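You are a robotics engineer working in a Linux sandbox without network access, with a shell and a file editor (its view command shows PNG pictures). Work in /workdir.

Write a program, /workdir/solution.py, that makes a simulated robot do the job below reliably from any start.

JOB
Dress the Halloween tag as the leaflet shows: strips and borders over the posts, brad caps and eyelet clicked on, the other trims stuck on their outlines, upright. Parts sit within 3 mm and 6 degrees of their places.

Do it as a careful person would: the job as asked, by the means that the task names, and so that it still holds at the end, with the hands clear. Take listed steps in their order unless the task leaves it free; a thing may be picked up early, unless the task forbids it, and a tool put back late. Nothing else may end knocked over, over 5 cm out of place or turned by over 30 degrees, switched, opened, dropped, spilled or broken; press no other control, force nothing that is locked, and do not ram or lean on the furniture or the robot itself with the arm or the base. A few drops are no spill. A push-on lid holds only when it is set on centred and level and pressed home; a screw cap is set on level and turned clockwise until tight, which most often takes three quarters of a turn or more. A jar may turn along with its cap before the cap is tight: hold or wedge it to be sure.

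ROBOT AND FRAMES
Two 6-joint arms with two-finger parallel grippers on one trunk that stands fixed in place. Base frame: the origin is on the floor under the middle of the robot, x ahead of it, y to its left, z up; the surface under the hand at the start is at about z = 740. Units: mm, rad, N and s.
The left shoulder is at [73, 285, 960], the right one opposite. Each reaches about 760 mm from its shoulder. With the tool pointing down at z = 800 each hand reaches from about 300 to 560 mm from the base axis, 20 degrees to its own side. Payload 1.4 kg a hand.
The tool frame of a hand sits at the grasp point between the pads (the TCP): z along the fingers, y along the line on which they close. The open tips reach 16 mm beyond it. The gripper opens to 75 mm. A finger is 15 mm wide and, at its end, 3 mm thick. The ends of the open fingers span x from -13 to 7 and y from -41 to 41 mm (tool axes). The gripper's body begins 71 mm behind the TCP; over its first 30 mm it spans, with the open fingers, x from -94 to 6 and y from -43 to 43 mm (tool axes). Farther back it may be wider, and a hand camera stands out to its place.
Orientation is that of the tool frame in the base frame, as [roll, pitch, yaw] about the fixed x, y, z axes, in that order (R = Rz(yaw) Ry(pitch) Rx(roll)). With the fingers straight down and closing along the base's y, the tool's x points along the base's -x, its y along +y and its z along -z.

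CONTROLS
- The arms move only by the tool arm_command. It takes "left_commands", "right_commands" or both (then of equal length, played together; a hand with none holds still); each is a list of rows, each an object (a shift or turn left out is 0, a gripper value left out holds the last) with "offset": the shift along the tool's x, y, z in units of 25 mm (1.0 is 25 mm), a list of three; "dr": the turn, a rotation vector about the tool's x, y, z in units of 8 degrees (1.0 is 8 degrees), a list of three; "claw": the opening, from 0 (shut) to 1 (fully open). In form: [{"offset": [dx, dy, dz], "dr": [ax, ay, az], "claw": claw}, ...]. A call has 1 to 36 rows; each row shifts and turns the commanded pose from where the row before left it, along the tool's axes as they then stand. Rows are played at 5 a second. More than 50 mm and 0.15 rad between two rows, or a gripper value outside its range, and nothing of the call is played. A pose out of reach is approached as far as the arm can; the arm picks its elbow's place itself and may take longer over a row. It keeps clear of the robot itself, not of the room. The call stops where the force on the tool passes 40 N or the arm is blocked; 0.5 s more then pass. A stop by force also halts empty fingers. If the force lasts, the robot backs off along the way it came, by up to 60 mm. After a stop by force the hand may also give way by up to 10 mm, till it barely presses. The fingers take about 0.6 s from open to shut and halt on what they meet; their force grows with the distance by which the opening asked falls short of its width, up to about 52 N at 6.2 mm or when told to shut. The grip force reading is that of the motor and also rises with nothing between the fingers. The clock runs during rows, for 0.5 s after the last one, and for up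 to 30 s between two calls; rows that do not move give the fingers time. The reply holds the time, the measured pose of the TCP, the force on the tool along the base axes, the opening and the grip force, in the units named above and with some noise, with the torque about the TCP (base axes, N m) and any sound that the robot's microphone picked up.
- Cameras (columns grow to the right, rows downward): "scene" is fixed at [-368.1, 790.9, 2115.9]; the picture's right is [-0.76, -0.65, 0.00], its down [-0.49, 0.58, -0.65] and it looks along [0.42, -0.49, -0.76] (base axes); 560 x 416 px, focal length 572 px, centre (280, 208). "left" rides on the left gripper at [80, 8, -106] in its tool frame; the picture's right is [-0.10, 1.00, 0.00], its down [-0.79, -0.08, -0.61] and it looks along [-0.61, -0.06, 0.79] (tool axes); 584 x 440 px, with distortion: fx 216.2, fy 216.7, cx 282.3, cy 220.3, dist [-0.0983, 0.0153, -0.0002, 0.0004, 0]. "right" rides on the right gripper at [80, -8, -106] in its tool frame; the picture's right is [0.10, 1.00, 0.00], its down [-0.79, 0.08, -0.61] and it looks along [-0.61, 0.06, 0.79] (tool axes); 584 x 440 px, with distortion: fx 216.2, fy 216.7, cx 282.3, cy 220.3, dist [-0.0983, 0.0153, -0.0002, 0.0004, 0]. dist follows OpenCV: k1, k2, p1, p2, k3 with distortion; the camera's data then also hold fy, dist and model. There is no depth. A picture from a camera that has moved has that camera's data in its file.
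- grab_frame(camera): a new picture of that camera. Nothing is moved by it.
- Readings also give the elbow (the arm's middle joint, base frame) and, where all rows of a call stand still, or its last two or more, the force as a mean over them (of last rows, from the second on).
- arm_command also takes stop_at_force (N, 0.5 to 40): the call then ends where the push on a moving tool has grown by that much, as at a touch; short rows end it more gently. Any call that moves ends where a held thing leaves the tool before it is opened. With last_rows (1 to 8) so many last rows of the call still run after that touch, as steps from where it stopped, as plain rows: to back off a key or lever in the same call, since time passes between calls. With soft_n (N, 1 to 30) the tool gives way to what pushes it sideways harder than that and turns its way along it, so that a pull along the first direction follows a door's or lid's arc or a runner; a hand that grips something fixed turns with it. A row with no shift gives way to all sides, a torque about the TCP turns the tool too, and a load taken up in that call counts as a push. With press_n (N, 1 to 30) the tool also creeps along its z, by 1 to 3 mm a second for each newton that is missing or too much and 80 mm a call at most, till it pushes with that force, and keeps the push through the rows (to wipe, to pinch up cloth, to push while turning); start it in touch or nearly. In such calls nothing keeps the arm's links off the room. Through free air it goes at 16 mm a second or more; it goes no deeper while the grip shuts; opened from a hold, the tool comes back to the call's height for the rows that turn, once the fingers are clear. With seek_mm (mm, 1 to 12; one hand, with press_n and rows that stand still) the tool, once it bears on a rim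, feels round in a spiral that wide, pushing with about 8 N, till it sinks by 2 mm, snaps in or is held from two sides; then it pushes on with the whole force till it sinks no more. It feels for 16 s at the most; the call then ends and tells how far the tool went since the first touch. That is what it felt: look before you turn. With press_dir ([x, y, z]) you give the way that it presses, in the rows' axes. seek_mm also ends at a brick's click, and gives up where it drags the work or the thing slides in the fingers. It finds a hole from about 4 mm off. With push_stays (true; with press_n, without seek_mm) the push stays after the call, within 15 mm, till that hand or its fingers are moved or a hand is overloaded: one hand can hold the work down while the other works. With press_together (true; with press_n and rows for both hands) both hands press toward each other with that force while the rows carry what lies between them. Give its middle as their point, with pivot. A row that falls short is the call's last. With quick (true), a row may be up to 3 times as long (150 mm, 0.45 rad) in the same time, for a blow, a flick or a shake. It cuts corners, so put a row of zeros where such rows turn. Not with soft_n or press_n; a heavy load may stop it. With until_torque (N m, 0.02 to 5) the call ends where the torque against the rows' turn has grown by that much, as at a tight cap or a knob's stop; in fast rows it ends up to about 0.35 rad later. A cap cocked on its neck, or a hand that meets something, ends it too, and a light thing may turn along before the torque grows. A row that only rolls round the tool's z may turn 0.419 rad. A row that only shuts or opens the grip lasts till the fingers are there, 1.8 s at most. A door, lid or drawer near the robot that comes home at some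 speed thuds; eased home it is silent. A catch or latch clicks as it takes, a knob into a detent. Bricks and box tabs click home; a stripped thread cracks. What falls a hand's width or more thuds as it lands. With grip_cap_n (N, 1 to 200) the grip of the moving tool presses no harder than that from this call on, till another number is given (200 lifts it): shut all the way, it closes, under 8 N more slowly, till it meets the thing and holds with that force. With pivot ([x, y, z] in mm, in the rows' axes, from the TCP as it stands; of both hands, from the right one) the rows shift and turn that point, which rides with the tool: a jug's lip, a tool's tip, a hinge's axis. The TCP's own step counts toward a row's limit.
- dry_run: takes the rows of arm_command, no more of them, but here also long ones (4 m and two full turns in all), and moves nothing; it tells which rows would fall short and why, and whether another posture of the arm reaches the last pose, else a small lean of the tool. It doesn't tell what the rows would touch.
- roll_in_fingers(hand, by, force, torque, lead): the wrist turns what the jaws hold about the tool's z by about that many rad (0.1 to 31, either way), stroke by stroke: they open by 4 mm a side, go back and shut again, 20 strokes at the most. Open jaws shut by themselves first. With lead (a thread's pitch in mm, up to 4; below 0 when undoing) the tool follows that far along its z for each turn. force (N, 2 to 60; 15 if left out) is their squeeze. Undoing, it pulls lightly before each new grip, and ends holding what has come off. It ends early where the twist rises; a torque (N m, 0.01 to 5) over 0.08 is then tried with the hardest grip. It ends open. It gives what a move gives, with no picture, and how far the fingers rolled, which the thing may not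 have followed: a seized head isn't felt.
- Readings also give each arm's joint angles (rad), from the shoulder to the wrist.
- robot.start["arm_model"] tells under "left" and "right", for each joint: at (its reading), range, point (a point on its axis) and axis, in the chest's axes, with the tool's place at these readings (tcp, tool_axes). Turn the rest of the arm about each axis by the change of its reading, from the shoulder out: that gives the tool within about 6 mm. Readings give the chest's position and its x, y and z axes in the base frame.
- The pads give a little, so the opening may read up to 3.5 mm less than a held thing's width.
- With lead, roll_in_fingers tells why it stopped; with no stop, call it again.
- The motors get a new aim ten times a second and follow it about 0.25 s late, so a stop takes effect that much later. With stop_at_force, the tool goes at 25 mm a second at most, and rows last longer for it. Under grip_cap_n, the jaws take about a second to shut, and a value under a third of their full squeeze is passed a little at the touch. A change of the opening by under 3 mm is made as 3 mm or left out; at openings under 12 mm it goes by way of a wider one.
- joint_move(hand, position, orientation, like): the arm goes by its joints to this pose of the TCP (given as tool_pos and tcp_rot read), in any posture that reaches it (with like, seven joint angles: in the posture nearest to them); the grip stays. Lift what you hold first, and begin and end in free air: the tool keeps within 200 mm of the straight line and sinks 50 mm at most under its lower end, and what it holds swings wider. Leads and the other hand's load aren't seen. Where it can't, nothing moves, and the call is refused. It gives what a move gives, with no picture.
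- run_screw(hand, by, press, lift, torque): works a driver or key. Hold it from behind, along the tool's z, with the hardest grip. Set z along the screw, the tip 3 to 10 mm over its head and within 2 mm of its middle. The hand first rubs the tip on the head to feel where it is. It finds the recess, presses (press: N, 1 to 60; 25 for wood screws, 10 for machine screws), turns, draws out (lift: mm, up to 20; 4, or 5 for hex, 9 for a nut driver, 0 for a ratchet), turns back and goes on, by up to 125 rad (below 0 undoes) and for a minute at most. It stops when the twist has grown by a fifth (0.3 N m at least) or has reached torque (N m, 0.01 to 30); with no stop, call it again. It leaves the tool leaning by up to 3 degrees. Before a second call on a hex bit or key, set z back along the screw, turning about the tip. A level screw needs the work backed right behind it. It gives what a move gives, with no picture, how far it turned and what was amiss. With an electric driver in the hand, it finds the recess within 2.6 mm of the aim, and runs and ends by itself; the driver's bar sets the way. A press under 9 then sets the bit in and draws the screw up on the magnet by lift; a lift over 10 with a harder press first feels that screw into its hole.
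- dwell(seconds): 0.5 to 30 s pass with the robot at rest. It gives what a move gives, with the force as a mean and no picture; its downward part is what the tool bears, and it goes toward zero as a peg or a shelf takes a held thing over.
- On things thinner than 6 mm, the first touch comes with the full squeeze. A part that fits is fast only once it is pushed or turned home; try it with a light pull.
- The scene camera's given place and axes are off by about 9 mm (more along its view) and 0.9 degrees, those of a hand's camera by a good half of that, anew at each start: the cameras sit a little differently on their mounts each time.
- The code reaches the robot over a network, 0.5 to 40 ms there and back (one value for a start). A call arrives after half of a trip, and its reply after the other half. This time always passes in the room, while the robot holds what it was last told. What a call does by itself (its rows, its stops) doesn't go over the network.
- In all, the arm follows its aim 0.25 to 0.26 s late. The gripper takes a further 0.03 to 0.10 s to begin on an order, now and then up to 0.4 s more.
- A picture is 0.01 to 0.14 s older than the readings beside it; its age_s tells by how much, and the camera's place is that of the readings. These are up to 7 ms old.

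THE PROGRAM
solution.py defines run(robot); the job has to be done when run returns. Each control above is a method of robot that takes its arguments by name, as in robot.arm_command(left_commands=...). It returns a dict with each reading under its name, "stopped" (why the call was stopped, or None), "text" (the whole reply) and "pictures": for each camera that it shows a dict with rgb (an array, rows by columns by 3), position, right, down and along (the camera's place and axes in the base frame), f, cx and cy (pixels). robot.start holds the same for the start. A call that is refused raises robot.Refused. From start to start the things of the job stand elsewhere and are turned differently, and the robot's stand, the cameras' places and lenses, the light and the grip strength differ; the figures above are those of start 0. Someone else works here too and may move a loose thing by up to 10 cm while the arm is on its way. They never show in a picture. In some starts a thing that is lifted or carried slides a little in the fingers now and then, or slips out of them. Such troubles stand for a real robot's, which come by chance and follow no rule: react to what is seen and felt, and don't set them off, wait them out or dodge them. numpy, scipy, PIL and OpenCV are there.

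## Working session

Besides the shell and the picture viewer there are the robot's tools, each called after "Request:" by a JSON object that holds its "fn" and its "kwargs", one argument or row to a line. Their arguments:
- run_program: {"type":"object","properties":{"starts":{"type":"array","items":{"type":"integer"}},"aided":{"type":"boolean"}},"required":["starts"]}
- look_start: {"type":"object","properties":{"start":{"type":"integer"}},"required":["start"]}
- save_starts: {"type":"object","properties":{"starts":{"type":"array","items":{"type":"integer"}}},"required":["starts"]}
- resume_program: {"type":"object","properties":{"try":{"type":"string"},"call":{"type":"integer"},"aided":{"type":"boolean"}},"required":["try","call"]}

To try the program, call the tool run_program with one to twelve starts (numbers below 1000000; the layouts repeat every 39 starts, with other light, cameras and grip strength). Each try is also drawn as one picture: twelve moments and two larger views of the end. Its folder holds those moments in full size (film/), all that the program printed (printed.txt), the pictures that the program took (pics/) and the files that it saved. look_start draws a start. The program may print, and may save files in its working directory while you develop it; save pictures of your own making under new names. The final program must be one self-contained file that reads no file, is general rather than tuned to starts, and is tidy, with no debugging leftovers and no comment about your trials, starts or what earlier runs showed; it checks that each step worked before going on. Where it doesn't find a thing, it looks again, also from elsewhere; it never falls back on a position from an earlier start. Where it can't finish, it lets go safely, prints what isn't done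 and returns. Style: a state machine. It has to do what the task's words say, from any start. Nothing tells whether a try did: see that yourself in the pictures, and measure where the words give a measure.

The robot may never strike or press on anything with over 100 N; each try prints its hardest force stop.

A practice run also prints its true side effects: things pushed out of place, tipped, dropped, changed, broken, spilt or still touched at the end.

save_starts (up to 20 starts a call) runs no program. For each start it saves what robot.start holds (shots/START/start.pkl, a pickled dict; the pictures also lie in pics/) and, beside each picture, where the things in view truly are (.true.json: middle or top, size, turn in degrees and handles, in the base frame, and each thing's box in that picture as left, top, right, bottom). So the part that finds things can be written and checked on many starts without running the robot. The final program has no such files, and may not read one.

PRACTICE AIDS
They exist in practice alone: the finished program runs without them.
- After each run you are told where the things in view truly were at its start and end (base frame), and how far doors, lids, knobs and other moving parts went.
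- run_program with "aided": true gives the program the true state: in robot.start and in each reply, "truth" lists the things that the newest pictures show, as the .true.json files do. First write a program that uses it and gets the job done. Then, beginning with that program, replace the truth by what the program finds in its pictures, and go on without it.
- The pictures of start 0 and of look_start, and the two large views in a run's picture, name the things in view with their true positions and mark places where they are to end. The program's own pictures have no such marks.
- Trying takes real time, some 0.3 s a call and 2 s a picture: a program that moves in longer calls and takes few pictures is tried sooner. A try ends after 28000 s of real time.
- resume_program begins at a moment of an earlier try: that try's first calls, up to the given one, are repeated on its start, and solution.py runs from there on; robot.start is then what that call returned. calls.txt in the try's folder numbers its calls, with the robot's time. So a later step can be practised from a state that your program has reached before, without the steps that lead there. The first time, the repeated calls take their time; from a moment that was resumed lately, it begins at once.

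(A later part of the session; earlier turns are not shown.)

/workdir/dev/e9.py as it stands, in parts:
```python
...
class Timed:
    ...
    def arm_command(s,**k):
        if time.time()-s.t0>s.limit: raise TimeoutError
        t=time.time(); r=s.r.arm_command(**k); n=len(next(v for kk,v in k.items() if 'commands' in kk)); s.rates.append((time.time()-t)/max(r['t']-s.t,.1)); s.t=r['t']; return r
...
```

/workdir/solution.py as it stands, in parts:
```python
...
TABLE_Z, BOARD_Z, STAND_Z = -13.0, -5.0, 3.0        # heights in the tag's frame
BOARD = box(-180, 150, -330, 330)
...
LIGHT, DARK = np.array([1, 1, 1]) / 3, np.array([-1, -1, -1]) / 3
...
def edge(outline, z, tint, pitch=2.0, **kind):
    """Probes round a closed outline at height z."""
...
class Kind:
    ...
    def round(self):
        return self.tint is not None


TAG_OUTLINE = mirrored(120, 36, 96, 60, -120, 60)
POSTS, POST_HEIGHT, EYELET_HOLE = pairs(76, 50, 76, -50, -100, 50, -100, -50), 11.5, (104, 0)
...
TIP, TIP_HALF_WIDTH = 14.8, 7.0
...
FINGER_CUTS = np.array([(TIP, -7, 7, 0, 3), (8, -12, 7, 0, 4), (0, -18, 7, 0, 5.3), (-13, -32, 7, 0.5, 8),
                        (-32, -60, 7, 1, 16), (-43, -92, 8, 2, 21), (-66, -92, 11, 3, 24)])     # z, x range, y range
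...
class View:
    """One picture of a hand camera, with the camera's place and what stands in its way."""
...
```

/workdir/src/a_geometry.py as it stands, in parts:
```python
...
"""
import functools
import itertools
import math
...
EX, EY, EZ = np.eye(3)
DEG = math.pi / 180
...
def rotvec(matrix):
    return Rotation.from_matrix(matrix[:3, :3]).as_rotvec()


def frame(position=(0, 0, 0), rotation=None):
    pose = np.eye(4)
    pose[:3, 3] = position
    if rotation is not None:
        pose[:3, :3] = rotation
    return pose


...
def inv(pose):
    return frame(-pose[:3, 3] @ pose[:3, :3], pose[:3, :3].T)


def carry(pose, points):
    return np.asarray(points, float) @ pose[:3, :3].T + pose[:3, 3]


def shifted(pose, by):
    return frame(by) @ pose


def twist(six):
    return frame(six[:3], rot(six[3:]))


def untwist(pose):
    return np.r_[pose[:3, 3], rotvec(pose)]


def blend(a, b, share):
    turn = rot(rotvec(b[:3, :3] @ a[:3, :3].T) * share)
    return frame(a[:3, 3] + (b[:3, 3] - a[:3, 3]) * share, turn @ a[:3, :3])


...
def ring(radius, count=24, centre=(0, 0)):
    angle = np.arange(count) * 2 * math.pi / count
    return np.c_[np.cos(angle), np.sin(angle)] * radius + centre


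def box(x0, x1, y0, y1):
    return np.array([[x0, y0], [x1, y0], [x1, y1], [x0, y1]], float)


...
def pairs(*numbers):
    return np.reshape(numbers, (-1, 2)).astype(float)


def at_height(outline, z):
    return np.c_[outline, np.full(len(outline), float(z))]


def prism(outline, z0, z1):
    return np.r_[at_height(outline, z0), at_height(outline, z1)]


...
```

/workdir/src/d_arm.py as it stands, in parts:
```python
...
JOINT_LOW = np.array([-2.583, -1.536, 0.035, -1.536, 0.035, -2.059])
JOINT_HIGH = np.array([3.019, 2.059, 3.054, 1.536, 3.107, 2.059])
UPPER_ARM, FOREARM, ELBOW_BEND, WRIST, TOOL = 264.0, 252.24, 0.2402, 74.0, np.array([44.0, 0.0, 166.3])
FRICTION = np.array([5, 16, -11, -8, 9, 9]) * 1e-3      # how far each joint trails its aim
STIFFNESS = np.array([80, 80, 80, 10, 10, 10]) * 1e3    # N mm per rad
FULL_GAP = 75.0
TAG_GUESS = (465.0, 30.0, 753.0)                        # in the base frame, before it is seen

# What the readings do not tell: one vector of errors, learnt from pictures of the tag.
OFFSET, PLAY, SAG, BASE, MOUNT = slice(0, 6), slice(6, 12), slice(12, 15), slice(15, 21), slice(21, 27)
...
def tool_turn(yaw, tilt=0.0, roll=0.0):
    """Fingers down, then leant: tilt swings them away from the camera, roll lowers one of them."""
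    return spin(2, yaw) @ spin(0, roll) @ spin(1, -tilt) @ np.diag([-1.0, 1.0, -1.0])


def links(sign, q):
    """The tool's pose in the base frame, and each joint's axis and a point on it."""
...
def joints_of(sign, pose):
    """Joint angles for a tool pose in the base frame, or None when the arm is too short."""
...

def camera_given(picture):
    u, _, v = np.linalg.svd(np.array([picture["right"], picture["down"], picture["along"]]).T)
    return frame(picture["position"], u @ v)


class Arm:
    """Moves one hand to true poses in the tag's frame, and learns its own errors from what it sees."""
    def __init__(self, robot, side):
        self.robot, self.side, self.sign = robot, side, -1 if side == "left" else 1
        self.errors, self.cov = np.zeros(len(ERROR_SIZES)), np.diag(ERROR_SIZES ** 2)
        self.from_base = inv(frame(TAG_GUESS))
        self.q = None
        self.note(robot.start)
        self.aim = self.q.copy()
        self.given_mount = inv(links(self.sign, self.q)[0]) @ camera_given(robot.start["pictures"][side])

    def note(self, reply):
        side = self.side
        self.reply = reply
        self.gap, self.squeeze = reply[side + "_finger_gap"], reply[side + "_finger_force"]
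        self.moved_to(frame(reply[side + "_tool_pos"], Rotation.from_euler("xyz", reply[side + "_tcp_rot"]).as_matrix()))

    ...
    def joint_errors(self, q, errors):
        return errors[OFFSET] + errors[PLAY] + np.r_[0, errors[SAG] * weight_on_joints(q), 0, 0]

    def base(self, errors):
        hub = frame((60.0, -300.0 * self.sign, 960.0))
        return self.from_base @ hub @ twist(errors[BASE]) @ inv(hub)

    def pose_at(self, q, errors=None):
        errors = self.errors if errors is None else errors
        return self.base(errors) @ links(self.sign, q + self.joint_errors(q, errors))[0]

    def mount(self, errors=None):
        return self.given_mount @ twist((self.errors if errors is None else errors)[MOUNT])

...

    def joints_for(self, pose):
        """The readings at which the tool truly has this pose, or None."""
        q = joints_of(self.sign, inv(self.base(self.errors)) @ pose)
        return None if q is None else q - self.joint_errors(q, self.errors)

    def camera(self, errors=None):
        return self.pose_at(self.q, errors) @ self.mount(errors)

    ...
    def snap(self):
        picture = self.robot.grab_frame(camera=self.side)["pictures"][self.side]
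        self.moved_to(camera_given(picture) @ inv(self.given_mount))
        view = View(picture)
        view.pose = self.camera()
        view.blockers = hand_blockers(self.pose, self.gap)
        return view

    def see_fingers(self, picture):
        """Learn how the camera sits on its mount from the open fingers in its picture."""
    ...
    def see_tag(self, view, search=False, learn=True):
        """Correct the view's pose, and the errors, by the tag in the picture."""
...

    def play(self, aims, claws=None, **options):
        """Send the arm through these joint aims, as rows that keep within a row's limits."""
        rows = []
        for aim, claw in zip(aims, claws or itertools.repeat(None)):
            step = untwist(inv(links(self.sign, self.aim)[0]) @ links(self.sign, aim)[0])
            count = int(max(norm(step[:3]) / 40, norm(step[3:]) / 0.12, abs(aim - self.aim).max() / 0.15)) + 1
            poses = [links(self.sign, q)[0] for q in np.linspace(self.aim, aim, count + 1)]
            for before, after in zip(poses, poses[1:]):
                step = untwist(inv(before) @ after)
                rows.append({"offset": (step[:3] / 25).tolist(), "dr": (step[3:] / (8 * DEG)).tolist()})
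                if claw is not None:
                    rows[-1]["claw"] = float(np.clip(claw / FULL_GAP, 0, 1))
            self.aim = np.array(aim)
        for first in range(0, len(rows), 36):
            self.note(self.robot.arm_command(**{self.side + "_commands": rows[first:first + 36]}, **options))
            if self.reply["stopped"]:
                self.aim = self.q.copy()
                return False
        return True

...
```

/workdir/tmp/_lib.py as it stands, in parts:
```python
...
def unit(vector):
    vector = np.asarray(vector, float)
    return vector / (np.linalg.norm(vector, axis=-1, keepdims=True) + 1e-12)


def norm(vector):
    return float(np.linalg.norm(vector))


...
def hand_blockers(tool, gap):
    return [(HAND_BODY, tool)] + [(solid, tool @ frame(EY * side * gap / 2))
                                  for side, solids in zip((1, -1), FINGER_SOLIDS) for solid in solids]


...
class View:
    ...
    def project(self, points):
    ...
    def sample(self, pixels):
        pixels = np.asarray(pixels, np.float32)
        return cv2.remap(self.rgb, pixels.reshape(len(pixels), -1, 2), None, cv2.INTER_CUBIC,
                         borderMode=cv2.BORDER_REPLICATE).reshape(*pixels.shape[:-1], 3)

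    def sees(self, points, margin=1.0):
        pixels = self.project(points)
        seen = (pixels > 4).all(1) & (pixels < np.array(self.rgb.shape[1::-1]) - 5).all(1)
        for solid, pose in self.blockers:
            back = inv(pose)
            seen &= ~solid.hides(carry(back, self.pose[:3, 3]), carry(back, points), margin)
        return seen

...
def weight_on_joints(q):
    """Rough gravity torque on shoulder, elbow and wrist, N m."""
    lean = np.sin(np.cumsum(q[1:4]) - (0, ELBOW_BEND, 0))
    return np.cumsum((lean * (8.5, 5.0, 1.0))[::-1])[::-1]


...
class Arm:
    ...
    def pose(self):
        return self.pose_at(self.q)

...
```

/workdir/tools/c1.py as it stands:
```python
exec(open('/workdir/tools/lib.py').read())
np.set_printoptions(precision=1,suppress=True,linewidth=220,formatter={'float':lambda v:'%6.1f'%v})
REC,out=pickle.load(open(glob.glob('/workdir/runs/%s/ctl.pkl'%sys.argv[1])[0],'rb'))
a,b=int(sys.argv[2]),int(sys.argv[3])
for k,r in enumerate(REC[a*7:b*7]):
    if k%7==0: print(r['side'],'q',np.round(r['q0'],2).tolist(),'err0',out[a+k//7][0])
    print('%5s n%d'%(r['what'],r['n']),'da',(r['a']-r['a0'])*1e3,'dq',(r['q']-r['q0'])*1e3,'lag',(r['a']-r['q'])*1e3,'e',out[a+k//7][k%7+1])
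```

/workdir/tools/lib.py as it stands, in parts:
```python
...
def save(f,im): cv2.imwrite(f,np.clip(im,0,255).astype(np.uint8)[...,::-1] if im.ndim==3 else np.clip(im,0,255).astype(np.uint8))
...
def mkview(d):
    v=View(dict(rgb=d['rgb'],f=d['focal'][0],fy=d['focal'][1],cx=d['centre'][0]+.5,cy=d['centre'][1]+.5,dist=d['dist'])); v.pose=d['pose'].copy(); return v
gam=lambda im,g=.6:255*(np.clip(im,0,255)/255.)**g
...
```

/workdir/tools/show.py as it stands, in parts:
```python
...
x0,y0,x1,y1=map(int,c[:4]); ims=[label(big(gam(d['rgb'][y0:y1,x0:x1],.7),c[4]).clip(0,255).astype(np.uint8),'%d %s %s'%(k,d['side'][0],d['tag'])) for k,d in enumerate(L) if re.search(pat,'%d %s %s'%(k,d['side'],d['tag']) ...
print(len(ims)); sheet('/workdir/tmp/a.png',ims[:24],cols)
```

```bash
cd /workdir; python3 tools/c1.py 026_start2 0 4; cat > tools/c2.py <<'EOF'
exec(open('/workdir/tools/lib.py').read())
np.set_printoptions(precision=2,suppress=True,linewidth=220)
D=[]
for s in (1,2,5,6):
    REC,out=pickle.load(open(f'/workdir/runs/026_start{s}/ctl.pkl','rb'))
    for k,r in enumerate(REC):
        if r['what']!='low': r['s']=s; r['g']=(s,k//7); D.append(r)
dq=np.array([r['q']-r['q0'] for r in D])*1e3; lag=np.array([r['a']-r['q'] for r in D])*1e3; da=np.array([r['a']-r['a0'] for r in D])*1e3; Q=np.array([r['q'] for r in D]); W=np.array([weight_on_joints(q) for q in Q])
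steer=np.array([r['what']=='steer' for r in D])
for j in range(6):
    for sg in (1,-1):
        for nm,m0 in (('steer',steer),('other',~steer)):
            m=m0&(dq[:,j]*sg>1.5)
            if m.sum()<5: continue
            line='j%d %+d %s n%3d lag %.1f sd %.1f'%(j,sg,nm,m.sum(),lag[m,j].mean(),lag[m,j].std())
            X=np.c_[np.ones(m.sum()),dq[m,j],da[m,j],W[m,min(max(j-1,0),2)]]; b=np.linalg.lstsq(X,lag[m,j],rcond=None)[0]; line+=' | b %s sd %.1f'%(b,(lag[m,j]-X@b).std())
            line+=' | by arm '+' '.join('%.1f'%lag[m&np.array([r['s']==s and r['side']==sd for r in D]),j].mean() for s in (1,2,5,6) for sd in ('left','right') if (m&np.array([r['s']==s and r['side']==sd for r in D])).any())
            print(line)
EOF
python3 tools/c2.py
```

```text
left q [-0.06, 0.17, 2.44, 0.07, 1.17, -0.65] err0 [   2.7   -1.4    4.2]
 sink n8 da [  -3.9   44.0   15.6  -46.3   -6.0   -4.9] dq [  -8.5   46.9   18.0  -46.6   -6.9  -12.4] lag [  -6.1    8.3    5.4   -7.0  -13.0   -8.6] e [  -1.1    0.4   -1.5]
steer n7 da [   0.0  -25.0   -0.0   -0.0    0.0    0.0] dq [  -6.0   -4.4    1.4   -1.5   -8.9   -5.0] lag [  -0.2  -12.3    4.1   -5.5   -4.1   -3.6] e [  -0.3    0.9    0.0]
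steer n8 da [   8.0   12.5   -3.5   -0.0   12.0   10.0] dq [   4.8    1.5    1.5   -8.6    3.3    0.4] lag [   3.0   -1.3   -0.9    3.1    4.6    6.0] e [   0.7    0.0   -0.2]
steer n8 da [  -8.0  -12.5   -3.5    5.0  -12.0    0.0] dq [  -2.9   -6.0    0.1    4.8   -0.4    3.8] lag [  -2.1   -7.8   -4.5    3.3   -7.0    2.2] e [   0.5    0.7    1.2]
steer n7 da [   8.0   25.0   -0.0   -0.0    0.0  -10.0] dq [   3.2    6.9   -2.3    2.2   -3.2   -1.7] lag [   2.7   10.3   -2.2    1.1   -3.9   -6.1] e [  -0.2   -0.8   -0.4]
steer n8 da [  -8.0  -25.0    7.0   -5.0   12.0    0.0] dq [  -4.4   -2.0    2.6   -3.9    4.0   -1.5] lag [  -0.9  -12.7    2.2    0.0    4.1   -4.7] e [   0.1    1.4   -0.2]
 last n7 da [   8.0   34.0    3.1  -12.2  -12.0    5.0] dq [   5.1   15.7    3.1  -10.3   -3.7    0.1] lag [   2.0    5.7    2.2   -1.9   -4.3    0.3] e [  -1.7   -1.0   -2.3]
left q [0.08, 0.68, 1.6, 0.59, 1.36, -0.59] err0 [   1.2   -1.2    4.9]
 sink n8 da [  -4.0   28.7   15.5  -30.7    6.0    0.0] dq [  -3.0   22.9   19.9  -37.0    5.8    0.8] lag [  -2.1   15.7   -1.3    1.0    3.1   -1.1] e [  -0.3    1.4    0.2]
steer n7 da [   8.0   -0.0   -7.0    5.0  -12.0   -5.0] dq [   3.4    3.6   -2.7    3.0   -2.1   -0.4] lag [   2.5   12.1   -5.6    3.0   -6.8   -5.7] e [  -0.8   -0.5   -0.7]
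steer n8 da [  -8.0  -12.5   -0.0   -2.5    0.0    0.0] dq [  -5.3   -0.4   -5.6    3.1   -2.8   -1.7] lag [  -0.2    0.0   -0.0   -2.6   -4.0   -4.0] e [   0.8    1.3    0.8]
steer n7 da [   8.0   -0.0    7.0   -2.5   12.0   10.0] dq [   6.1    1.2    3.9   -3.0    4.2    0.7] lag [   1.8   -1.2    3.1   -2.1    3.9    5.3] e [  -0.3   -0.6   -0.6]
steer n8 da [  -8.0  -12.5   -3.5    2.5  -12.0   -5.0] dq [  -3.8   -1.9    1.3   -3.5   -3.0   -0.0] lag [  -2.4  -11.7   -1.7    3.9   -5.1    0.3] e [   0.5    0.5    0.0]
steer n7 da [   8.0   25.0   -3.5    2.5   12.0    0.0] dq [   3.9    0.3    0.1    6.0   -0.3   -0.4] lag [   1.7   13.0   -5.3    0.4    7.2    0.7] e [  -1.3   -1.1   -0.3]
 last n8 da [  -8.0    4.6   10.1  -12.7    0.0    5.0] dq [  -3.9    7.4    0.8   -5.0    2.2    2.4] lag [  -2.4   10.2    3.9   -7.4    5.0    3.4] e [  -1.4    1.0   -1.1]
left q [0.12, 1.17, 0.68, 1.31, 1.56, -1.44] err0 [   1.3    1.1    6.7]
 sink n8 da [   4.0   17.5   29.4  -33.4    6.0   -5.0] dq [   3.6    4.2   54.3  -52.1    2.3   -5.4] lag [   4.5   19.0   -8.6    4.5    7.9   -5.3] e [  -0.5   -0.0    0.1]
steer n7 da [  -4.0   -0.0   -7.0    5.0    0.0    5.0] dq [  -0.2   14.6  -17.7   11.4    1.9    1.8] lag [   0.8    4.4    2.1   -1.9    5.9   -2.1] e [  -1.1    0.5   -2.6]
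steer n8 da [   4.0  -25.0    7.0   -5.0   -6.0   -5.0] dq [   1.8   -3.0    4.1   -1.2   -0.9   -3.3] lag [   3.0  -17.6    5.0   -5.7    0.8   -3.8] e [  -1.3   -0.5   -2.2]
steer n7 da [  -8.0   -0.0   -0.0   -0.0    6.0   10.0] dq [  -3.8   -3.4    4.3   -5.5    3.5    4.3] lag [  -1.2  -14.2    0.7   -0.2    3.3    1.8] e [  -0.5    2.0   -1.4]
steer n8 da [   8.0   -0.0   -7.0    5.0  -12.0  -10.0] dq [   4.0   -7.9    2.7    0.6   -4.4   -3.1] lag [   2.8   -6.3   -9.0    4.2   -4.3   -5.1] e [  -0.1   -0.9    1.6]
steer n7 da [  -8.0   25.0   -0.0   -0.0   12.0    5.0] dq [  -5.0    6.6   -8.2    4.2    4.7   -0.9] lag [  -0.2   12.0   -0.8    0.0    3.0    0.8] e [   0.2    2.5    0.6]
 last n8 da [   8.0    1.7   13.5  -13.2  -12.0    5.0] dq [   4.5    7.5   -5.1    0.7   -7.5    2.2] lag [   3.3    6.3   17.8  -13.9   -1.5    3.6] e [  -0.2   -1.1    0.3]
left q [0.02, 0.37, 2.12, 0.34, 1.57, 0.01] err0 [  -2.7   -2.4   -0.1]
 sink n7 da [  -4.0   35.3   15.6  -37.4    6.0    5.0] dq [  -6.0   22.0   17.6  -48.6    1.8    4.9] lag [  -3.7   12.9    0.7   -3.2    7.2    2.3] e [  -1.3   -0.2   -0.6]
steer n8 da [   4.0  -12.5   -7.0    2.5    0.0  -10.0] dq [   1.1    1.6   -2.2    2.7   -0.3   -0.8] lag [  -0.8   -1.1   -4.0   -3.4    7.6   -6.9] e [  -1.3   -0.6   -0.7]
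steer n7 da [  -4.0  -12.5    3.5   -2.5    0.0    0.0] dq [  -1.9    0.0   -1.5    0.5    0.7   -0.8] lag [  -2.9  -13.7    0.9   -6.3    6.8   -6.0] e [  -0.8    0.2   -0.4]
steer n8 da [   8.0   -0.0    3.5   -0.0    0.0    0.0] dq [   4.7   -0.8   -0.0   -1.1    1.6   -1.4] lag [   0.4  -12.9    4.5   -5.2    5.3   -4.6] e [  -0.4   -1.1   -0.0]
steer n7 da [  -8.0   12.5   -0.0   -0.0  -12.0    5.0] dq [  -5.7   -1.5    4.3   -4.9   -7.1   -0.5] lag [  -1.9    1.1    0.2   -0.3    0.4    0.9] e [  -0.6   -0.4   -0.3]
steer n8 da [   8.0   12.5   -7.0    5.0   12.0    5.0] dq [   3.8    4.9   -2.0    4.1    5.1    3.6] lag [   2.3    8.6   -4.8    0.6    7.3    2.3] e [  -1.7   -0.9   -1.7]
 last n7 da [  -8.0    6.5   10.2  -14.7    0.0  -10.0] dq [  -4.2    4.0    2.6  -11.6    0.4   -2.1] lag [  -1.4   11.1    2.8   -2.4    6.9   -5.6] e [  -0.5    0.7   -0.6]
j0 +1 steer n112 lag 1.9 sd 1.6 | b [-1.13 -0.19  0.28  0.19] sd 1.3 | by arm 2.0 2.5 2.2 1.3 1.9 3.1 1.5 1.4
j0 +1 other n 45 lag 2.6 sd 1.3 | b [ 2.67 -0.31 -0.14  0.2 ] sd 1.0 | by arm 2.1 2.7 3.5 2.2 2.0 3.1 2.3 2.7
j0 -1 steer n111 lag -1.7 sd 1.8 | b [-2.87 -0.53  0.43  0.22] sd 1.5 | by arm -2.5 -1.3 -1.2 -1.7 -2.7 -1.1 -1.8 -1.4
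j0 -1 other n 52 lag -2.3 sd 1.6 | b [-1.52  0.05  0.01 -0.05] sd 1.6 | by arm -2.7 -1.2 -3.1 -1.2 -2.6 -2.0 -1.8 -2.8
j1 +1 steer n 65 lag 7.8 sd 5.7 | b [-1.01  0.52  0.17  0.45] sd 5.3 | by arm 6.8 8.7 8.1 9.3 0.7 9.7 9.2 7.5
j1 +1 other n104 lag 11.6 sd 3.0 | b [ 1.03 -0.12  0.17  0.87] sd 2.3 | by arm 10.7 12.2 11.5 12.3 9.7 13.5 10.9 12.0
j1 -1 steer n 82 lag -11.6 sd 3.7 | b [-10.72  -0.39   0.08  -0.08] sd 3.6 | by arm -12.6 -11.8 -12.1 -8.8 -13.5 -13.1 -9.6 -10.9
j2 +1 steer n 78 lag 0.0 sd 3.8 | b [ 7.13 -0.39  0.5  -1.37] sd 3.0 | by arm -0.3 1.0 0.1 -1.0 0.8 -0.0 -0.7 0.2
j2 +1 other n 81 lag 2.5 sd 3.4 | b [ 6.22 -0.26  0.31 -1.07] sd 3.0 | by arm 1.8 3.1 1.2 2.2 3.3 2.1 3.0 3.0
j2 -1 steer n 86 lag -1.8 sd 4.0 | b [-6.52 -0.06  0.59  1.39] sd 3.2 | by arm -1.2 -1.1 -2.3 -2.4 -2.5 -3.1 0.5 -2.5
j2 -1 other n 11 lag -0.0 sd 7.0 | b [-14.27   0.03   0.55   2.56] sd 6.1 | by arm -0.2 1.5 -5.1 -5.8 3.3 -0.1
j3 +1 steer n101 lag -0.2 sd 3.7 | b [ 1.4  -0.65  0.71 -2.44] sd 2.9 | by arm 0.3 -0.3 -0.3 -1.6 0.0 -0.7 -1.1 2.1
j3 -1 steer n108 lag -0.8 sd 3.7 | b [-1.76 -0.55  0.52 -3.42] sd 3.0 | by arm -0.9 -1.3 -0.5 0.1 -1.7 -1.5 -0.3 -0.0
j3 -1 other n106 lag -2.7 sd 4.2 | b [ 1.08 -0.37  0.46 -6.35] sd 3.4 | by arm -1.9 -2.5 -2.5 -1.0 -4.7 -2.0 -3.8 -3.3
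j4 +1 steer n106 lag 3.3 sd 2.5 | b [ 3.62 -0.3   0.15 -0.04] sd 2.3 | by arm 2.0 3.4 3.7 2.9 4.3 3.7 3.9 2.7
j4 +1 other n 42 lag 5.0 sd 2.8 | b [ 7.77 -0.58  0.01  1.  ] sd 2.2 | by arm 6.3 6.1 5.7 6.2 2.3 4.4 5.1 4.0
j4 -1 steer n104 lag -3.1 sd 3.1 | b [-4.3  -0.41  0.2   2.25] sd 2.8 | by arm -4.5 -2.6 -3.4 -1.7 -2.7 -3.4 -3.8 -2.6
j4 -1 other n 48 lag -4.6 sd 3.0 | b [-8.36 -0.41 -0.07  1.69] sd 2.8 | by arm -6.0 -4.2 -5.2 -3.3 -4.0 -4.7 -6.2 -3.6
j5 +1 steer n100 lag 2.4 sd 2.4 | b [ 2.43 -0.5   0.27  1.02] sd 1.9 | by arm 1.6 2.6 2.0 2.8 2.3 2.4 2.3 3.1
j5 +1 other n 46 lag 3.3 sd 2.6 | b [ 3.06 -0.36  0.18  3.67] sd 2.3 | by arm 2.1 1.7 4.3 5.0 5.2 3.7 2.9 3.0
j5 -1 steer n101 lag -2.9 sd 2.1 | b [-3.34 -0.36  0.16 -0.39] sd 2.0 | by arm -3.4 -2.3 -3.0 -2.8 -3.2 -2.8 -3.5 -2.3
j5 -1 other n 44 lag -4.1 sd 2.0 | b [-5.02 -0.1  -0.05  0.01] sd 2.0 | by arm -4.9 -3.3 -5.4 -4.7 -3.9 -3.6 -2.0 -4.8
```

```bash
cd /workdir && cut -c1-330 runs/020_start0/printed.txt | tail -22; grep -h push runs/015_start0/printed.txt | cut -c1-150 | head -24
```

```text
   claw 0 -> 16.9 14.4 None []
   claw 34 -> 33.8 0.0 None []
  eyelet 0.77 [-130.79 -300.47    3.57] [ 0.07  0.99 -0.11]
  eyelet 0.78 [-130.92 -300.68    3.42] [ 0.05  1.   -0.07]
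  eyelet 0.73 [-131.25 -300.15    3.07] [ 0.03  1.   -0.07]
   claw 0 -> 16.6 19.7 None []
  held 0.64 [-0.97 -0.08  0.1  -1.02 -2.9   0.04]
up in tool [-0.84  0.03 -0.54] origin [ 6.66 -0.1  14.53]
  held 0.51 [-0.05  0.02 -0.2   1.17  1.03 -0.  ]
lean [0.12 0.12 0.99]
down [104.06   0.6    3.08] [-2.3, -0.5, 2.9] [-0.04, 0.0, -0.01]
   TRUE tufted eyelet [106.   1.  15.] -157.0 10
   push 4 [97.87 -4.68 16.61] [0.9, 1.1, 2.4] 16.6 None []
   push 8 [97.18 -5.69 15.82] [1.5, 0.6, 6.2] 16.6 None []
   push 12 [100.7   -3.38  19.09] [-0.7, 0.3, -0.8] 16.6 stopped in row 2 (right hand): the arm was blocked; the commanded pose is now the measured one ['stopped in row 2 (right hand): the arm was blocked; the commanded pose is now the measured one']
   push 16 [102.52  -1.3   20.55] [1.1, 0.4, 0.0] 16.6 stopped in row 5 (right hand): the arm was blocked; the commanded pose is now the measured one ['stopped in row 5 (right hand): the arm was blocked; the commanded pose is now the measured one']
   push 20 [98.97 -3.83 16.55] [-1.2, -1.0, 1.9] 16.6 stopped in row 6 (right hand): the arm was blocked; the commanded pose is now the measured one ['stopped in row 6 (right hand): the arm was blocked; the commanded pose is now the measured one']
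   push 25 [98.09 -3.93 15.02] [-0.6, -0.4, 0.4] 16.6 stopped in row 7 (right hand): the arm was blocked (hand on something outside); the commanded pose is now the measured one ['heard: snap', 'stopped in row 7 (right hand): the arm was blocked (hand on something outside); the commanded pose is now the measured one']
   TRUE tufted eyelet [104.   0.  11.] -157.0 0
   push 0 [98.5  -5.99 14.57] [1.2, 1.2, -1.9] 16.6 None []
   claw 34 -> 33.4 0.1 None []
   TRUE tufted eyelet [104.   0.  11.] -157.0 0
   push 4 [-101.88  -51.02   23.95] [-0.5, -0.1, 1.7] 15.0 None []
   push 8 [-101.47  -51.54   23.56] [0.1, 0.2, 6.1] 15.0 None []
   push 12 [-102.16  -51.25   23.05] [0.3, 0.2, 8.9] 15.0 None []
   push 16 [-101.85  -51.38   21.94] [-0.8, -0.3, 12.8] 15.0 None ['heard: snap']
   push 20 [-102.24  -51.29   21.62] [-0.7, 0.1, 16.8] 15.0 None []
   push 25 [-101.91  -51.93   19.24] [-0.2, 0.8, 19.3] 15.0 None []
   push 30 [-101.8   -52.25   18.64] [0.0, 0.0, 25.1] 15.0 None []
   push 0 [-102.22  -51.34   21.39] [0.3, -0.1, -1.3] 15.0 None []
   push 4 [66.61 43.61 56.59] [-0.3, -0.3, -0.3] 0.0 None []
   push 8 [54.33 32.66 37.81] [0.5, -0.5, 0.7] 0.0 None []
   push 12 [38.27 18.79 18.77] [-0.4, -0.4, 1.5] 0.0 None []
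   push 16 [34.93 16.54 14.77] [-0.6, -0.7, 4.4] 0.0 None []
   push 20 [34.56 15.42 14.16] [1.5, 0.9, 7.3] 0.0 None []
   push 25 [33.71 13.39 13.1 ] [1.6, 1.7, 13.8] 0.0 None []
   push 30 [31.96 10.55 10.76] [2.1, 3.4, 18.9] 0.0 None []
   push 0 [74.35 50.23 64.04] [0.5, 1.1, -0.6] 0.0 None []
   push 4 [35.48  2.9  15.2 ] [-0.5, -1.1, 2.2] 53.3 None []
   push 8 [35.18  3.12 14.5 ] [1.0, -1.4, 6.9] 53.3 None []
   push 1 [35.19  3.26 17.38] [-1.3, 0.5, 0.1] 53.3 None []
   push 4 [49.09 -0.33 20.72] [0.9, -0.9, 3.1] 11.2 None []
   push 8 [48.87  0.14 19.91] [-0.9, 0.1, 6.8] 11.2 None []
   push 1 [49.22 -0.81 21.35] [-1.5, 0.9, -0.3] 11.2 None []
   push 4 [-19.26  16.53  17.58] [0.3, 0.0, 3.2] 29.4 None []
   push 8 [-19.56  16.55  16.77] [-0.9, -0.6, 7.5] 29.4 None []
```

```bash
cd /workdir; cat > tools/m1.py <<'EOF'
exec(open('/workdir/tools/lib.py').read())
L=pickle.load(open('/workdir/runs/015_start0/log.pkl','rb'))+pickle.load(open('/workdir/runs/020_start0/log.pkl','rb'))
V=[]
for d in L[60:]:
    v=mkview(d); v.blockers=hand_blockers(d['tool'],d['gap']); 
    if d.get('tagfit') and d['tagfit'][1]>60 and not d['tag'].startswith(('held','hover','down','pressed')): V.append(v)
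print(len(V))
s=2.2; A=np.arange(340,-340,-1/s); B=np.arange(160,-190,-1/s)
P=np.stack([B[:,None]+0*A[None],A[None]+0*B[:,None],np.full((len(B),len(A)),3.)],-1)
best=np.zeros(P.shape[:2]); im=np.zeros(P.shape)
for v in V:
    c=P[::6,::6]; seen=v.sees(c.reshape(-1,3),4).reshape(c.shape[:2]); d=v.pose[:3,3]-c; w=seen*d[...,2]**2/np.linalg.norm(d,axis=-1)**3*(unit(-d)@v.pose[:3,2]>.6)
    w=cv2.resize(w,P.shape[1::-1],interpolation=cv2.INTER_NEAREST); m=w>best; px=v.sample(v.project(P)); im[m]=px[m]; best[m]=w[m]
im=np.ascontiguousarray(gam(im,.8).astype(np.uint8))
for y in range(-320,340,40):
    for x in range(-160,161,40):
        p=(int((340-y)*s),int((160-x)*s)); cv2.drawMarker(im,p,(0,255,255),0,5)
        if x==-160: cv2.putText(im,str(y),(p[0]-12,p[1]+20),0,.4,(0,255,255),1)
        if y==320: cv2.putText(im,str(x),(2,p[1]+4),0,.4,(0,255,255),1)
save('/workdir/tmp/a.png',im)
EOF
python3 tools/m1.py
```

```text
16
```

View /workdir/tmp/a.png

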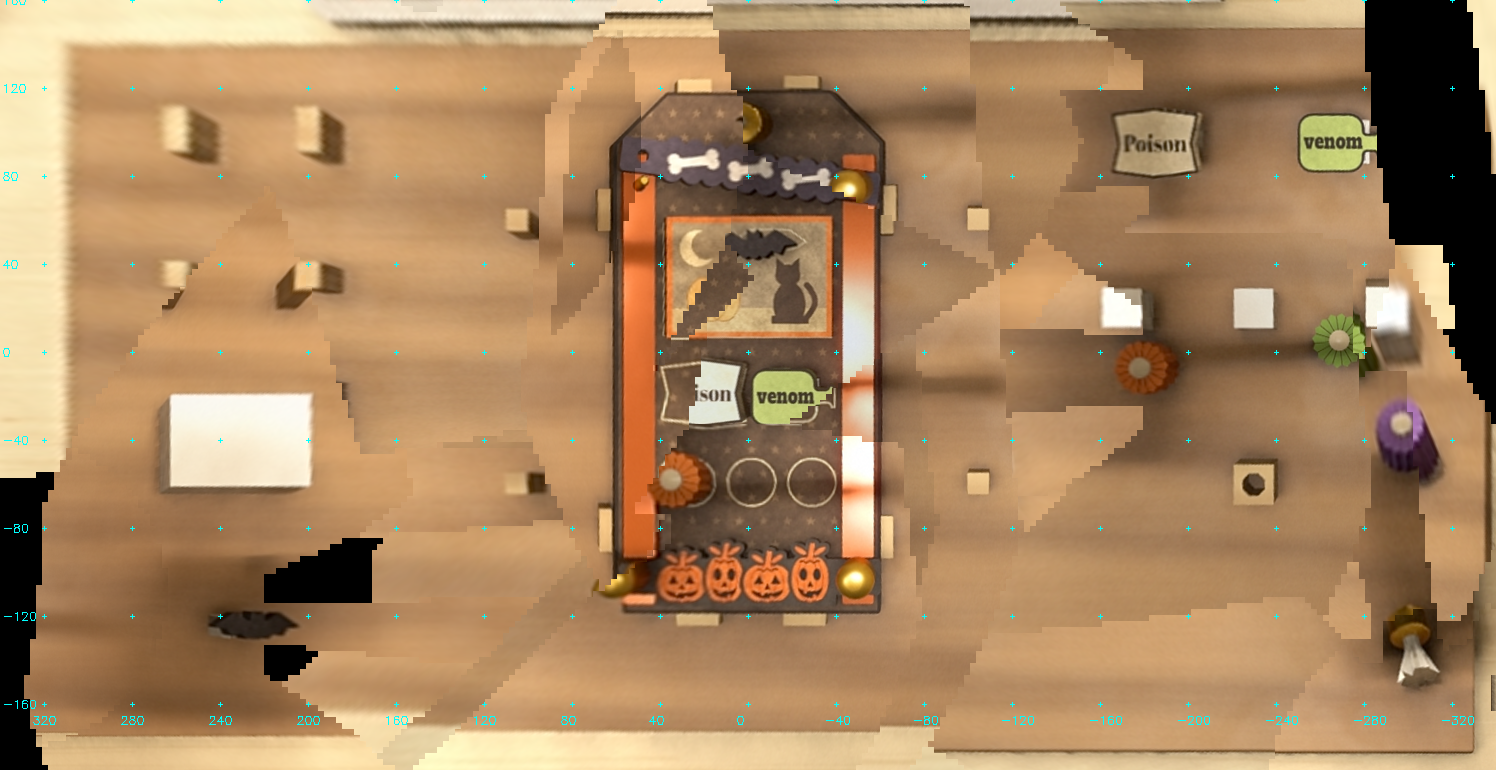

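```bash
cd /workdir && cp -r src tmp/src_v1 && python3 - <<'EOF'
s=open('src/d_arm.py').read()
s=s.replace('''FRICTION = np.array([5, 16, -11, -8, 9, 9]) * 1e-3      # how far each joint trails its aim
''','''ELBOW_LEAST = 0.55                                      # a straighter arm cannot be steered
TRAIL = np.array([2.8, 11.5, 3.5, 3, 4.5, 3.8]) * 1e-3  # how far friction holds each joint behind its aim
RELUCTANCE = np.array([50, 170, 50, 40, 40, 15])        # mm per rad: fine steering spares the stickiest joint
''')
s=s.replace('''TAG_GUESS = (465.0, 30.0, 753.0)                        # in the base frame, before it is seen
''','''TAG_GUESS = (465.0, 30.0, 753.0)                        # the middle of the work area, in the base frame
FINGERTIP = np.array([(0, 0, TIP)])
''')
s=s.replace('''        self.from_base = inv(frame(TAG_GUESS))
        self.q = None
''','''        self.from_base = inv(frame(TAG_GUESS))
        self.q, self.aim_known, self.parked = None, True, False
''')
s=s.replace('''    def base(self, errors):
        hub = frame((60.0, -300.0 * self.sign, 960.0))
        return self.from_base @ hub @ twist(errors[BASE]) @ inv(hub)
''','''    def base(self, errors=None):
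        """The base frame as this arm finds it."""
        return self.from_base @ about_shoulder(self.sign, *(self.errors if errors is None else errors)[BASE])
''')
s=s.replace('''def camera_given(picture):''','''@functools.lru_cache(64)
def about_shoulder(sign, *six):
    hub = frame((60.0, -300.0 * sign, 960.0))
    return hub @ twist(np.array(six)) @ inv(hub)


def camera_given(picture):''')
a=s.index('    def joints_for(self, pose):'); b=s.index('    def camera(self')
s=s[:a]+'''    def joints_for(self, pose, margin=0.0):
        """The readings at which the tool truly has this pose, or None where it is out of reach."""
        q = joints_of(self.sign, inv(self.base()) @ pose)
        if q is None:
            return None
        q = q - self.joint_errors(q, self.errors)
        within = (q > JOINT_LOW + margin).all() and (q < JOINT_HIGH - margin).all() and q[2] > ELBOW_LEAST - 0.15 + 2 * margin
        return q if within else None

    def rates(self, points, q):
        """How points that ride with the tool move with each joint: points by axes by joints."""
        tool, axes, pivots = links(self.sign, q)
        return np.cross(axes, carry(tool, points)[:, None] - pivots).transpose(0, 2, 1)

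'''+s[b:]
a=s.index('    def play(self, aims')
s=s[:a]+'''    def row(self, start, end):
        step = untwist(inv(links(self.sign, start)[0]) @ links(self.sign, end)[0])
        return {"offset": (step[:3] / 25).tolist(), "dr": (step[3:] / (8 * DEG)).tolist()}

    def allows(self, goals):
        """Whether the robot itself would let the arm go through these joint angles."""
        goals = [self.aim, *goals[::-1 - len(goals) // 36][::-1]]
        rows = [self.row(a, b) for a, b in zip(goals, goals[1:])]
        try:
            return "every row is in reach" in self.robot.dry_run(**{self.side + "_commands": rows})["text"]
        except self.robot.Refused:
            return False

    def play(self, aims, gap=None, **options):
        """Send the arm through these joint aims, as rows that keep within a row's limits."""
        rows, self.sounds, self.parked = [], "", False
        for aim in aims:
            whole = self.row(self.aim, aim)
            count = int(max(norm(whole["offset"]) / 1.7, norm(whole["dr"]) / 0.92, abs(aim - self.aim).max() / 0.16)) + 1
            steps = np.linspace(self.aim, aim, count + 1)
            rows += [self.row(a, b) for a, b in zip(steps, steps[1:])]
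            self.aim = np.array(aim)
        if gap is not None:
            rows[0]["claw"] = float(np.clip(gap / FULL_GAP, 0, 1))
        for first in range(0, len(rows), 36):
            self.note(self.robot.arm_command(**{self.side + "_commands": rows[first:first + 36]}, **options))
            self.sounds += "".join(line for line in self.reply["text"].splitlines() if line.startswith("heard"))
            if self.reply["stopped"]:
                self.aim, self.aim_known = self.q.copy(), False
                return False
        return True

    def renew_aim(self):
        """After a stop, tell the robot the aim in full.  For free air only."""
        if not self.aim_known:
            pose = links(self.sign, self.aim)[0]
            with contextlib.suppress(self.robot.Refused):
                self.note(self.robot.joint_move(hand=self.side, position=pose[:3, 3].tolist(),
                                                orientation=Rotation.from_matrix(pose[:3, :3]).as_euler("xyz").tolist()))
                self.aim_known = not self.reply["stopped"]

    def follow(self, goals, gap=None, rest=0):
        """Go through these joint angles, each joint aiming ahead by what its friction costs."""
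        path = np.array([self.q, *goals])
        index = np.arange(len(path))
        ahead = path[np.minimum(index + 2, index[-1])] - path[np.maximum(index - 2, 0)]
        aims = path + TRAIL * np.clip(ahead / 3e-3, -1, 1)
        return self.play([*aims, *[aims[-1]] * rest], gap)

    def line_to(self, pose, pitch):
        """Joint angles along the straight way to a pose, as far as it is in reach."""
        start = self.pose
        count = int(max(norm(pose[:3, 3] - start[:3, 3]) / pitch, norm(rotvec(inv(start) @ pose)) / 0.06)) + 1
        goals = (self.joints_for(blend(start, pose, (k + 1) / count)) for k in range(count))
        return [q for q in goals if q is not None] or [self.q]

    def glide(self, pose, pitch=2.5, rest=0):
        return self.follow(self.line_to(pose, pitch), rest=rest)

    def miss(self, pose, points):
        """How far points of the tool are from where this pose puts them: sideways and in height."""
        apart = carry(self.pose, points) - carry(pose, points)
        return np.linalg.norm(apart[:, :2], axis=1).max(), abs(apart[:, 2]).max()

    def steer(self, pose, points=FINGERTIP, sideways=1.0, height=1.0, tries=4):
        """Correct the pose in small steps until these points of the tool are close enough."""
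        points = np.r_[points, points.mean(0) + 10 * np.r_[np.eye(3), -np.eye(3)]]
        for _ in range(tries):
            if (np.array(self.miss(pose, points[:-6])) < (sideways, height)).all():
                return True
            wanted = (carry(pose, points) - carry(self.pose, points)).ravel()
            rates = (self.base()[:3, :3] @ self.rates(points, self.q)).reshape(-1, 6)
            step = np.linalg.solve(rates.T @ rates + np.diag(RELUCTANCE ** 2) * len(points), rates.T @ wanted)
            if not self.follow([self.q + step]):
                break
        return False

    def push(self, point, forces):
        """Press down at this point of the tool with each force in turn: the soft joints are the spring."""
        give = -self.rates(np.array([point]), self.q)[0, 2] / STIFFNESS
        return self.play([self.q + give * force for force in forces])

    def grip(self, gap, force=None):
        options = {} if force is None else {"grip_cap_n": force}
        return self.play([self.aim] * 2, gap, **options)
'''
open('src/d_arm.py','w').write(s)
g=open('src/a_geometry.py').read()
g=g.replace('import functools\n','import contextlib\nimport enum\nimport functools\n')
open('src/a_geometry.py','w').write(g)
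EOF
cat > src/e_room.py <<'EOF'


# ---------------------------------------------------------------- keeping clear

def blocks(half_x, half_y, top, *centres):
    return [prism(box(-half_x, half_x, -half_y, half_y) + centre, BOARD_Z, top) for centre in pairs(*centres)]


# What is built onto the board: the tag with its posts and its nest, and the stands that the parts come on.
FIXTURES = [prism(BOARD, TABLE_Z, BOARD_Z), prism(TAG_OUTLINE, BOARD_Z, 0),
            *(prism(ring(2.5, 8, post), 0, POST_HEIGHT) for post in POSTS),
            *blocks(11, 3, 0, 65, 63, 65, -63, -82, 63, -82, -63), *blocks(3, 10, 0, 123, 24, 123, -24, -123, 24, -123, -24),
            *blocks(5, 5, STAND_Z, 60, 105, 60, -105, -60, 105, -60, -105), *blocks(6, 6, STAND_Z, 35, 200, 35, 260),
            *blocks(10.5, 6, STAND_Z, 100, 200, 100, 260), *blocks(21, 32, STAND_Z, -40, 230),
            *blocks(3, 11, STAND_Z, -124, 230), *blocks(9, 12, STAND_Z, 95, -190, 95, -270),
            *blocks(9, 9, STAND_Z, 20, -170, 20, -230, 20, -290), *blocks(10, 10, STAND_Z, -60, -230)]
LEAFLET_FOOT, LEAFLET_LEAN, LEAFLET_TOP, LEAFLET_HALF_WIDTH = 164, 25 * DEG, 262, 215
SHELF_CORNER = (146, 0, 890)        # the upper front edge of the robot's own shoulder plate, in the base frame
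BODY_ROOM = 4.0


def skin(rings, pitch):
    """Points round a body that is given as rectangles: z, x range, y range."""
    return np.concatenate([edge(box(*cut[1:]), cut[0], LIGHT, pitch)[:, :3] for cut in rings] +
                          [at_height(box(*cut[1:]), cut[0]) for cut in rings])


def finger_rings(*levels):
    return [[np.interp(-z, -FINGER_CUTS[:, 0], column) for column in FINGER_CUTS.T] for z in levels]


FINGER_SKIN = np.r_[skin(finger_rings(TIP, 12, 9, 6, 3, 0), 3.5), skin(finger_rings(-4, -8, -13, -18, -24, -32), 7)]
BODY_SKIN = np.r_[skin([(-43, -92, 8, -36, 36), (-64, -94, 11, -45, 45), (-125, -94, 11, -45, 45), (-190, -94, 11, -45, 45)], 18),
                  skin([(z, 66, 102, -24, 24) for z in (-97, -138)], 10)]


@functools.lru_cache(256)
def finger_points(gap):
    return np.r_[FINGER_SKIN + EY * gap / 2, (FINGER_SKIN + EY * gap / 2) * (1, -1, 1)]


class Relief:
    """The heights of all that a hand must keep off, as maps with cells of 1 mm."""

    CORNER, CELLS = np.array([-520, -700]), (880, 1400)

    def __init__(self, bodies, base):
        heights = np.full(self.CELLS, TABLE_Z, np.float32)
        for corners in sorted(bodies, key=lambda corners: corners[:, 2].max()):
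            outline = np.round((corners[:, :2] - self.CORNER)[:, ::-1] * 8).astype(np.int32)
            cv2.fillConvexPoly(heights, cv2.convexHull(outline), float(corners[:, 2].max()), shift=3)
        self.highest = float(heights.max())
        x, y = (np.arange(count) + low for count, low in zip(self.CELLS, self.CORNER))
        slope = np.minimum((x[x > LEAFLET_FOOT] - LEAFLET_FOOT) / math.tan(LEAFLET_LEAN) + TABLE_Z + 10, LEAFLET_TOP)
        heights[np.ix_(x > LEAFLET_FOOT, abs(y) < LEAFLET_HALF_WIDTH)] = slope[:, None]
        shelf = carry(base, SHELF_CORNER)
        heights[x < shelf[0]] = shelf[2]
        self.maps = [heights] + [cv2.dilate(heights, cv2.getStructuringElement(cv2.MORPH_ELLIPSE, (size, size)))
                                 for size in (3, 11)]

    def height(self, points, margin=0):
        """The ground under points; margin 1 and 2 take in what stands up to 1 and 5 mm aside."""
        cells = np.clip(np.round(np.asarray(points)[..., :2] - self.CORNER).astype(int), 0, np.array(self.CELLS) - 1)
        return self.maps[margin][cells[..., 0], cells[..., 1]]

    def over(self, points, margin):
        return float((points[:, 2] - self.height(points, margin)).min())

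    def room(self, tool, gap, margin=1):
        """How far the hand could sink from this pose before it touches."""
        return min(self.over(carry(tool, finger_points(round(gap))), margin), self.over(carry(tool, BODY_SKIN), 2) - BODY_ROOM)


def raised(tool, points, level):
    """The tool lifted until none of these points that ride with it is under the level."""
    return shifted(tool, EZ * max(0.0, level - carry(tool, points)[:, 2].min()))


def route(arm, relief, start, goal, gap, load=np.zeros((0, 3))):
    """Joint angles that lead from one pose over everything to another, or None."""
    points = np.r_[finger_points(round(gap))[::3], BODY_SKIN, load]
    level = relief.highest + 12

    def leg(a, b):
        ends = arm.joints_for(a), arm.joints_for(b)
        if ends[0] is None or ends[1] is None:
            return None
        count = int(max(norm(b[:3, 3] - a[:3, 3]) / 28, abs(ends[1] - ends[0]).max() / 0.085, norm(rotvec(inv(a) @ b)) / 0.085)) + 2
        goals = []
        for time in np.arange(1, count + 1) / count:
            share = time - math.sin(2 * math.pi * time) / (4 * math.pi)
            swung = arm.pose_at(ends[0] + (ends[1] - ends[0]) * share)
            straight = frame(a[:3, 3] + (b[:3, 3] - a[:3, 3]) * share, swung[:3, :3])
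            for pose in (raised(straight, points, level), raised(swung, points, level)):
                q = arm.joints_for(pose)
                if q is not None and relief.over(carry(pose, points), 2) > 3:
                    break
            else:
                return None
            goals.append(q)
        return goals

    first, last = raised(start, points, level), raised(goal, points, level)
    hubs = [arm.base() @ frame((x, -arm.sign * y, z), tool_turn(arm.sign * yaw * DEG, 10 * DEG))
            for x, y, z, yaw in ((360, 230, 850, 15), (330, 300, 940, 0), (340, 100, 900, 35))]
    for stops in ([], *([hub] for hub in hubs), *([shifted(first, EZ * 70), hub, shifted(last, EZ * 70)] for hub in hubs)):
        stops = [first, *stops, last]
        legs = [leg(a, b) for a, b in zip(stops, stops[1:])]
        if None not in legs:
            rise = [arm.joints_for(blend(start, first, share)) for share in (0.1, 0.25, 0.5, 0.8, 1, 1)]
            fall = [arm.joints_for(blend(last, goal, share)) for share in (0.4, 0.75, 1)]
            goals = rise * int(first[2, 3] > start[2, 3] + 4) + sum(legs, []) + fall * int(last[2, 3] > goal[2, 3] + 1)
            return [q for q in goals if q is not None]
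    return None
EOF
cat > dev/e12.py <<'EOF'
import pickle,os,re,sys,time
np.set_printoptions(precision=1,suppress=True,linewidth=200)
LOG=[]
def P(p,yaw=0,tilt=0,roll=0): return frame(p,tool_turn(yaw*DEG,tilt*DEG,roll*DEG))
def rec(arm,view,tag,**k):
    LOG.append(dict(side=arm.side,tag=tag,rgb=view.rgb.astype(np.uint8),focal=view.focal,centre=view.centre,dist=view.dist,pose=view.pose.copy(),q=arm.q.copy(),gap=arm.gap,tool=arm.pose,mount=arm.mount(),**k))
def look(arm,tag,search=False,v=None,**k):
    v=v or arm.snap(); before=v.pose.copy(); f=arm.see_tag(v,search); rec(arm,v,tag,tagfit=f and (f.score,f.count),before=before,**k); return f
def go(arm,pose,gap=None,check=True):
    rel=Relief(FIXTURES+[prism(ring(5),0,18)],arm.base())
    for k in range(12):
        if arm.joints_for(pose,.06) is not None and rel.room(pose,gap or arm.gap)>3:
            g=route(arm,rel,arm.pose,pose,max(arm.gap,gap or 0))
            if g and arm.allows(g):
                ok=arm.follow(g,gap,rest=1)
                if not ok: print('STOP',arm.reply['stopped'])
                return True
            elif g: print('not allowed',arm.side,(inv(arm.base())@pose)[:3,3],arm.robot.dry_run(**{arm.side+'_commands':[arm.row(a,b) for a,b in zip([arm.aim]+g[::-1-len(g)//36][::-1],g[::-1-len(g)//36][::-1])]})['text'][:200])
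            else: print('no route',arm.side,arm.pose[:3,3],pose[:3,3])
        if not check: return False
        home=carry(arm.base(),(350,-220*arm.sign,880)); pose=shifted(pose,unit(home-pose[:3,3])*18)
    return False
def park(arm): go(arm,arm.base()@P((250,-480*arm.sign,960),-25*arm.sign,10))
def run(robot):
    n=int(re.search(r'start(\d+)',os.getcwd()).group(1)); sys.path.insert(0,'/workdir/tools')
    from lay import LAY,ORG
    things=[(t['name'],np.array(t['centre'])-ORG[n%39],t) for t in LAY[n%39]]
    L,R=Arm(robot,'left'),Arm(robot,'right')
    try:
        for arm in (L,R):
            ok=arm.see_fingers(robot.start['pictures'][arm.side]); v=View(robot.start['pictures'][arm.side]); v.pose=arm.camera(); v.blockers=hand_blockers(arm.pose,75)
            arm.seen=look(arm,'start',200,v) is not None; print(arm.side,ok,arm.seen,end='; ')
        for arm,other in ((R,L),(L,R)):
            park(other); s=-arm.sign
            if not arm.seen:
                for b,yaw in (((340,150*s,920),-25*s),((380,200*s,900),-60*s),((340,40*s,920),0)):
                    go(arm,arm.base()@P(b,yaw,10))
                    if look(arm,'seek',200): break
            for k,(p,y,t,r) in enumerate((((-70,150*s,140),-10*s,-5,0),((-100,170*s,80),-85*s,5,0),((0,30*s,55),-60*s,20,0),((-20,30*s,55),0,15,0),((-40,10*s,55),-35*s,-10,15*s))):
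                go(arm,P(p,y,t,r)); look(arm,'cal',60 if k<2 else False)
            if arm is R:
                for p,y,t in (((-110,-260,100),-65,-5),((60,-300,100),0,15)):
                    go(arm,P(p,y,t)); look(arm,'extra')
                todo=[x for x in things if x[0] in('brad cap','tufted eyelet') or x[0]=='paper rosette']
            else: todo=[x for x in things if x[0] in('chipboard bat',)]
            for name,c,t in sorted(todo,key=lambda x:x[1][1]):
                b=carry(inv(arm.base()),c); h=math.degrees(math.atan2(b[1]+300*arm.sign,b[0]-60))
                for dy,tl in ((20,10),(20,25),(60,10),(-60,10),(0,40),(90,0),(-90,0)):
                    Rm=tool_turn((h+dy)*DEG,tl*DEG)
                    if go(arm,frame(c+EZ*28-Rm@(0,0,11),Rm),36,False): look(arm,'over '+name,true=c,thing=t); break
                else: print('cannot see',name,b)
    finally: pickle.dump(LOG,open('log.pkl','wb'))
    print('tag fits',[d['tagfit'][1] if d['tagfit'] else 0 for d in LOG])
EOF
cat src/*.py dev/e12.py > solution.py; python3 - <<'EOF'
exec(open('/workdir/solution.py').read())
class Rb:
    class Refused(Exception): pass
rb=Rb(); rb.start=pickle.load(open('/workdir/shots/0/start.pkl','rb'))
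a=Arm(rb,'right'); t=time.time(); rel=Relief(FIXTURES,a.base()); print(time.time()-t,len(FINGER_SKIN),len(BODY_SKIN))
t=time.time(); g=route(a,rel,a.pose,P((0,-30,20),60,20),40); print(len(g),time.time()-t); print(np.array([a.pose_at(q)[:3,3] for q in g]))
t=time.time(); [rel.room(P((0,-30,20),60,20),40) for _ in range(100)]; print(time.time()-t);t=time.time(); [a.joints_for(P((0,-30,20),60,20),.1) for _ in range(100)]; print(time.time()-t)
EOF
```

```text
0.02109527587890625 222 143
17 0.0057926177978515625
[[-152.3 -268.4  202.6]
 [-145.4 -257.5  195.2]
 [-136.5 -243.7  185.7]
 [-125.2 -226.   173.5]
 [-111.5 -204.5  158.8]
 [ -95.8 -180.   142. ]
 [ -79.1 -153.8  124. ]
 [ -62.3 -127.5  106. ]
 [ -46.6 -103.    89.2]
 [ -32.9  -81.5   74.4]
 [ -21.6  -63.8   62.3]
 [ -12.8  -50.    52.8]
 [  -5.8  -39.1   45.3]
 [  -0.   -30.    39.1]
 [  -0.   -30.    31.4]
 [  -0.   -30.    24.8]
 [  -0.   -30.    20. ]]
0.007426738739013672
0.006440639495849609
```

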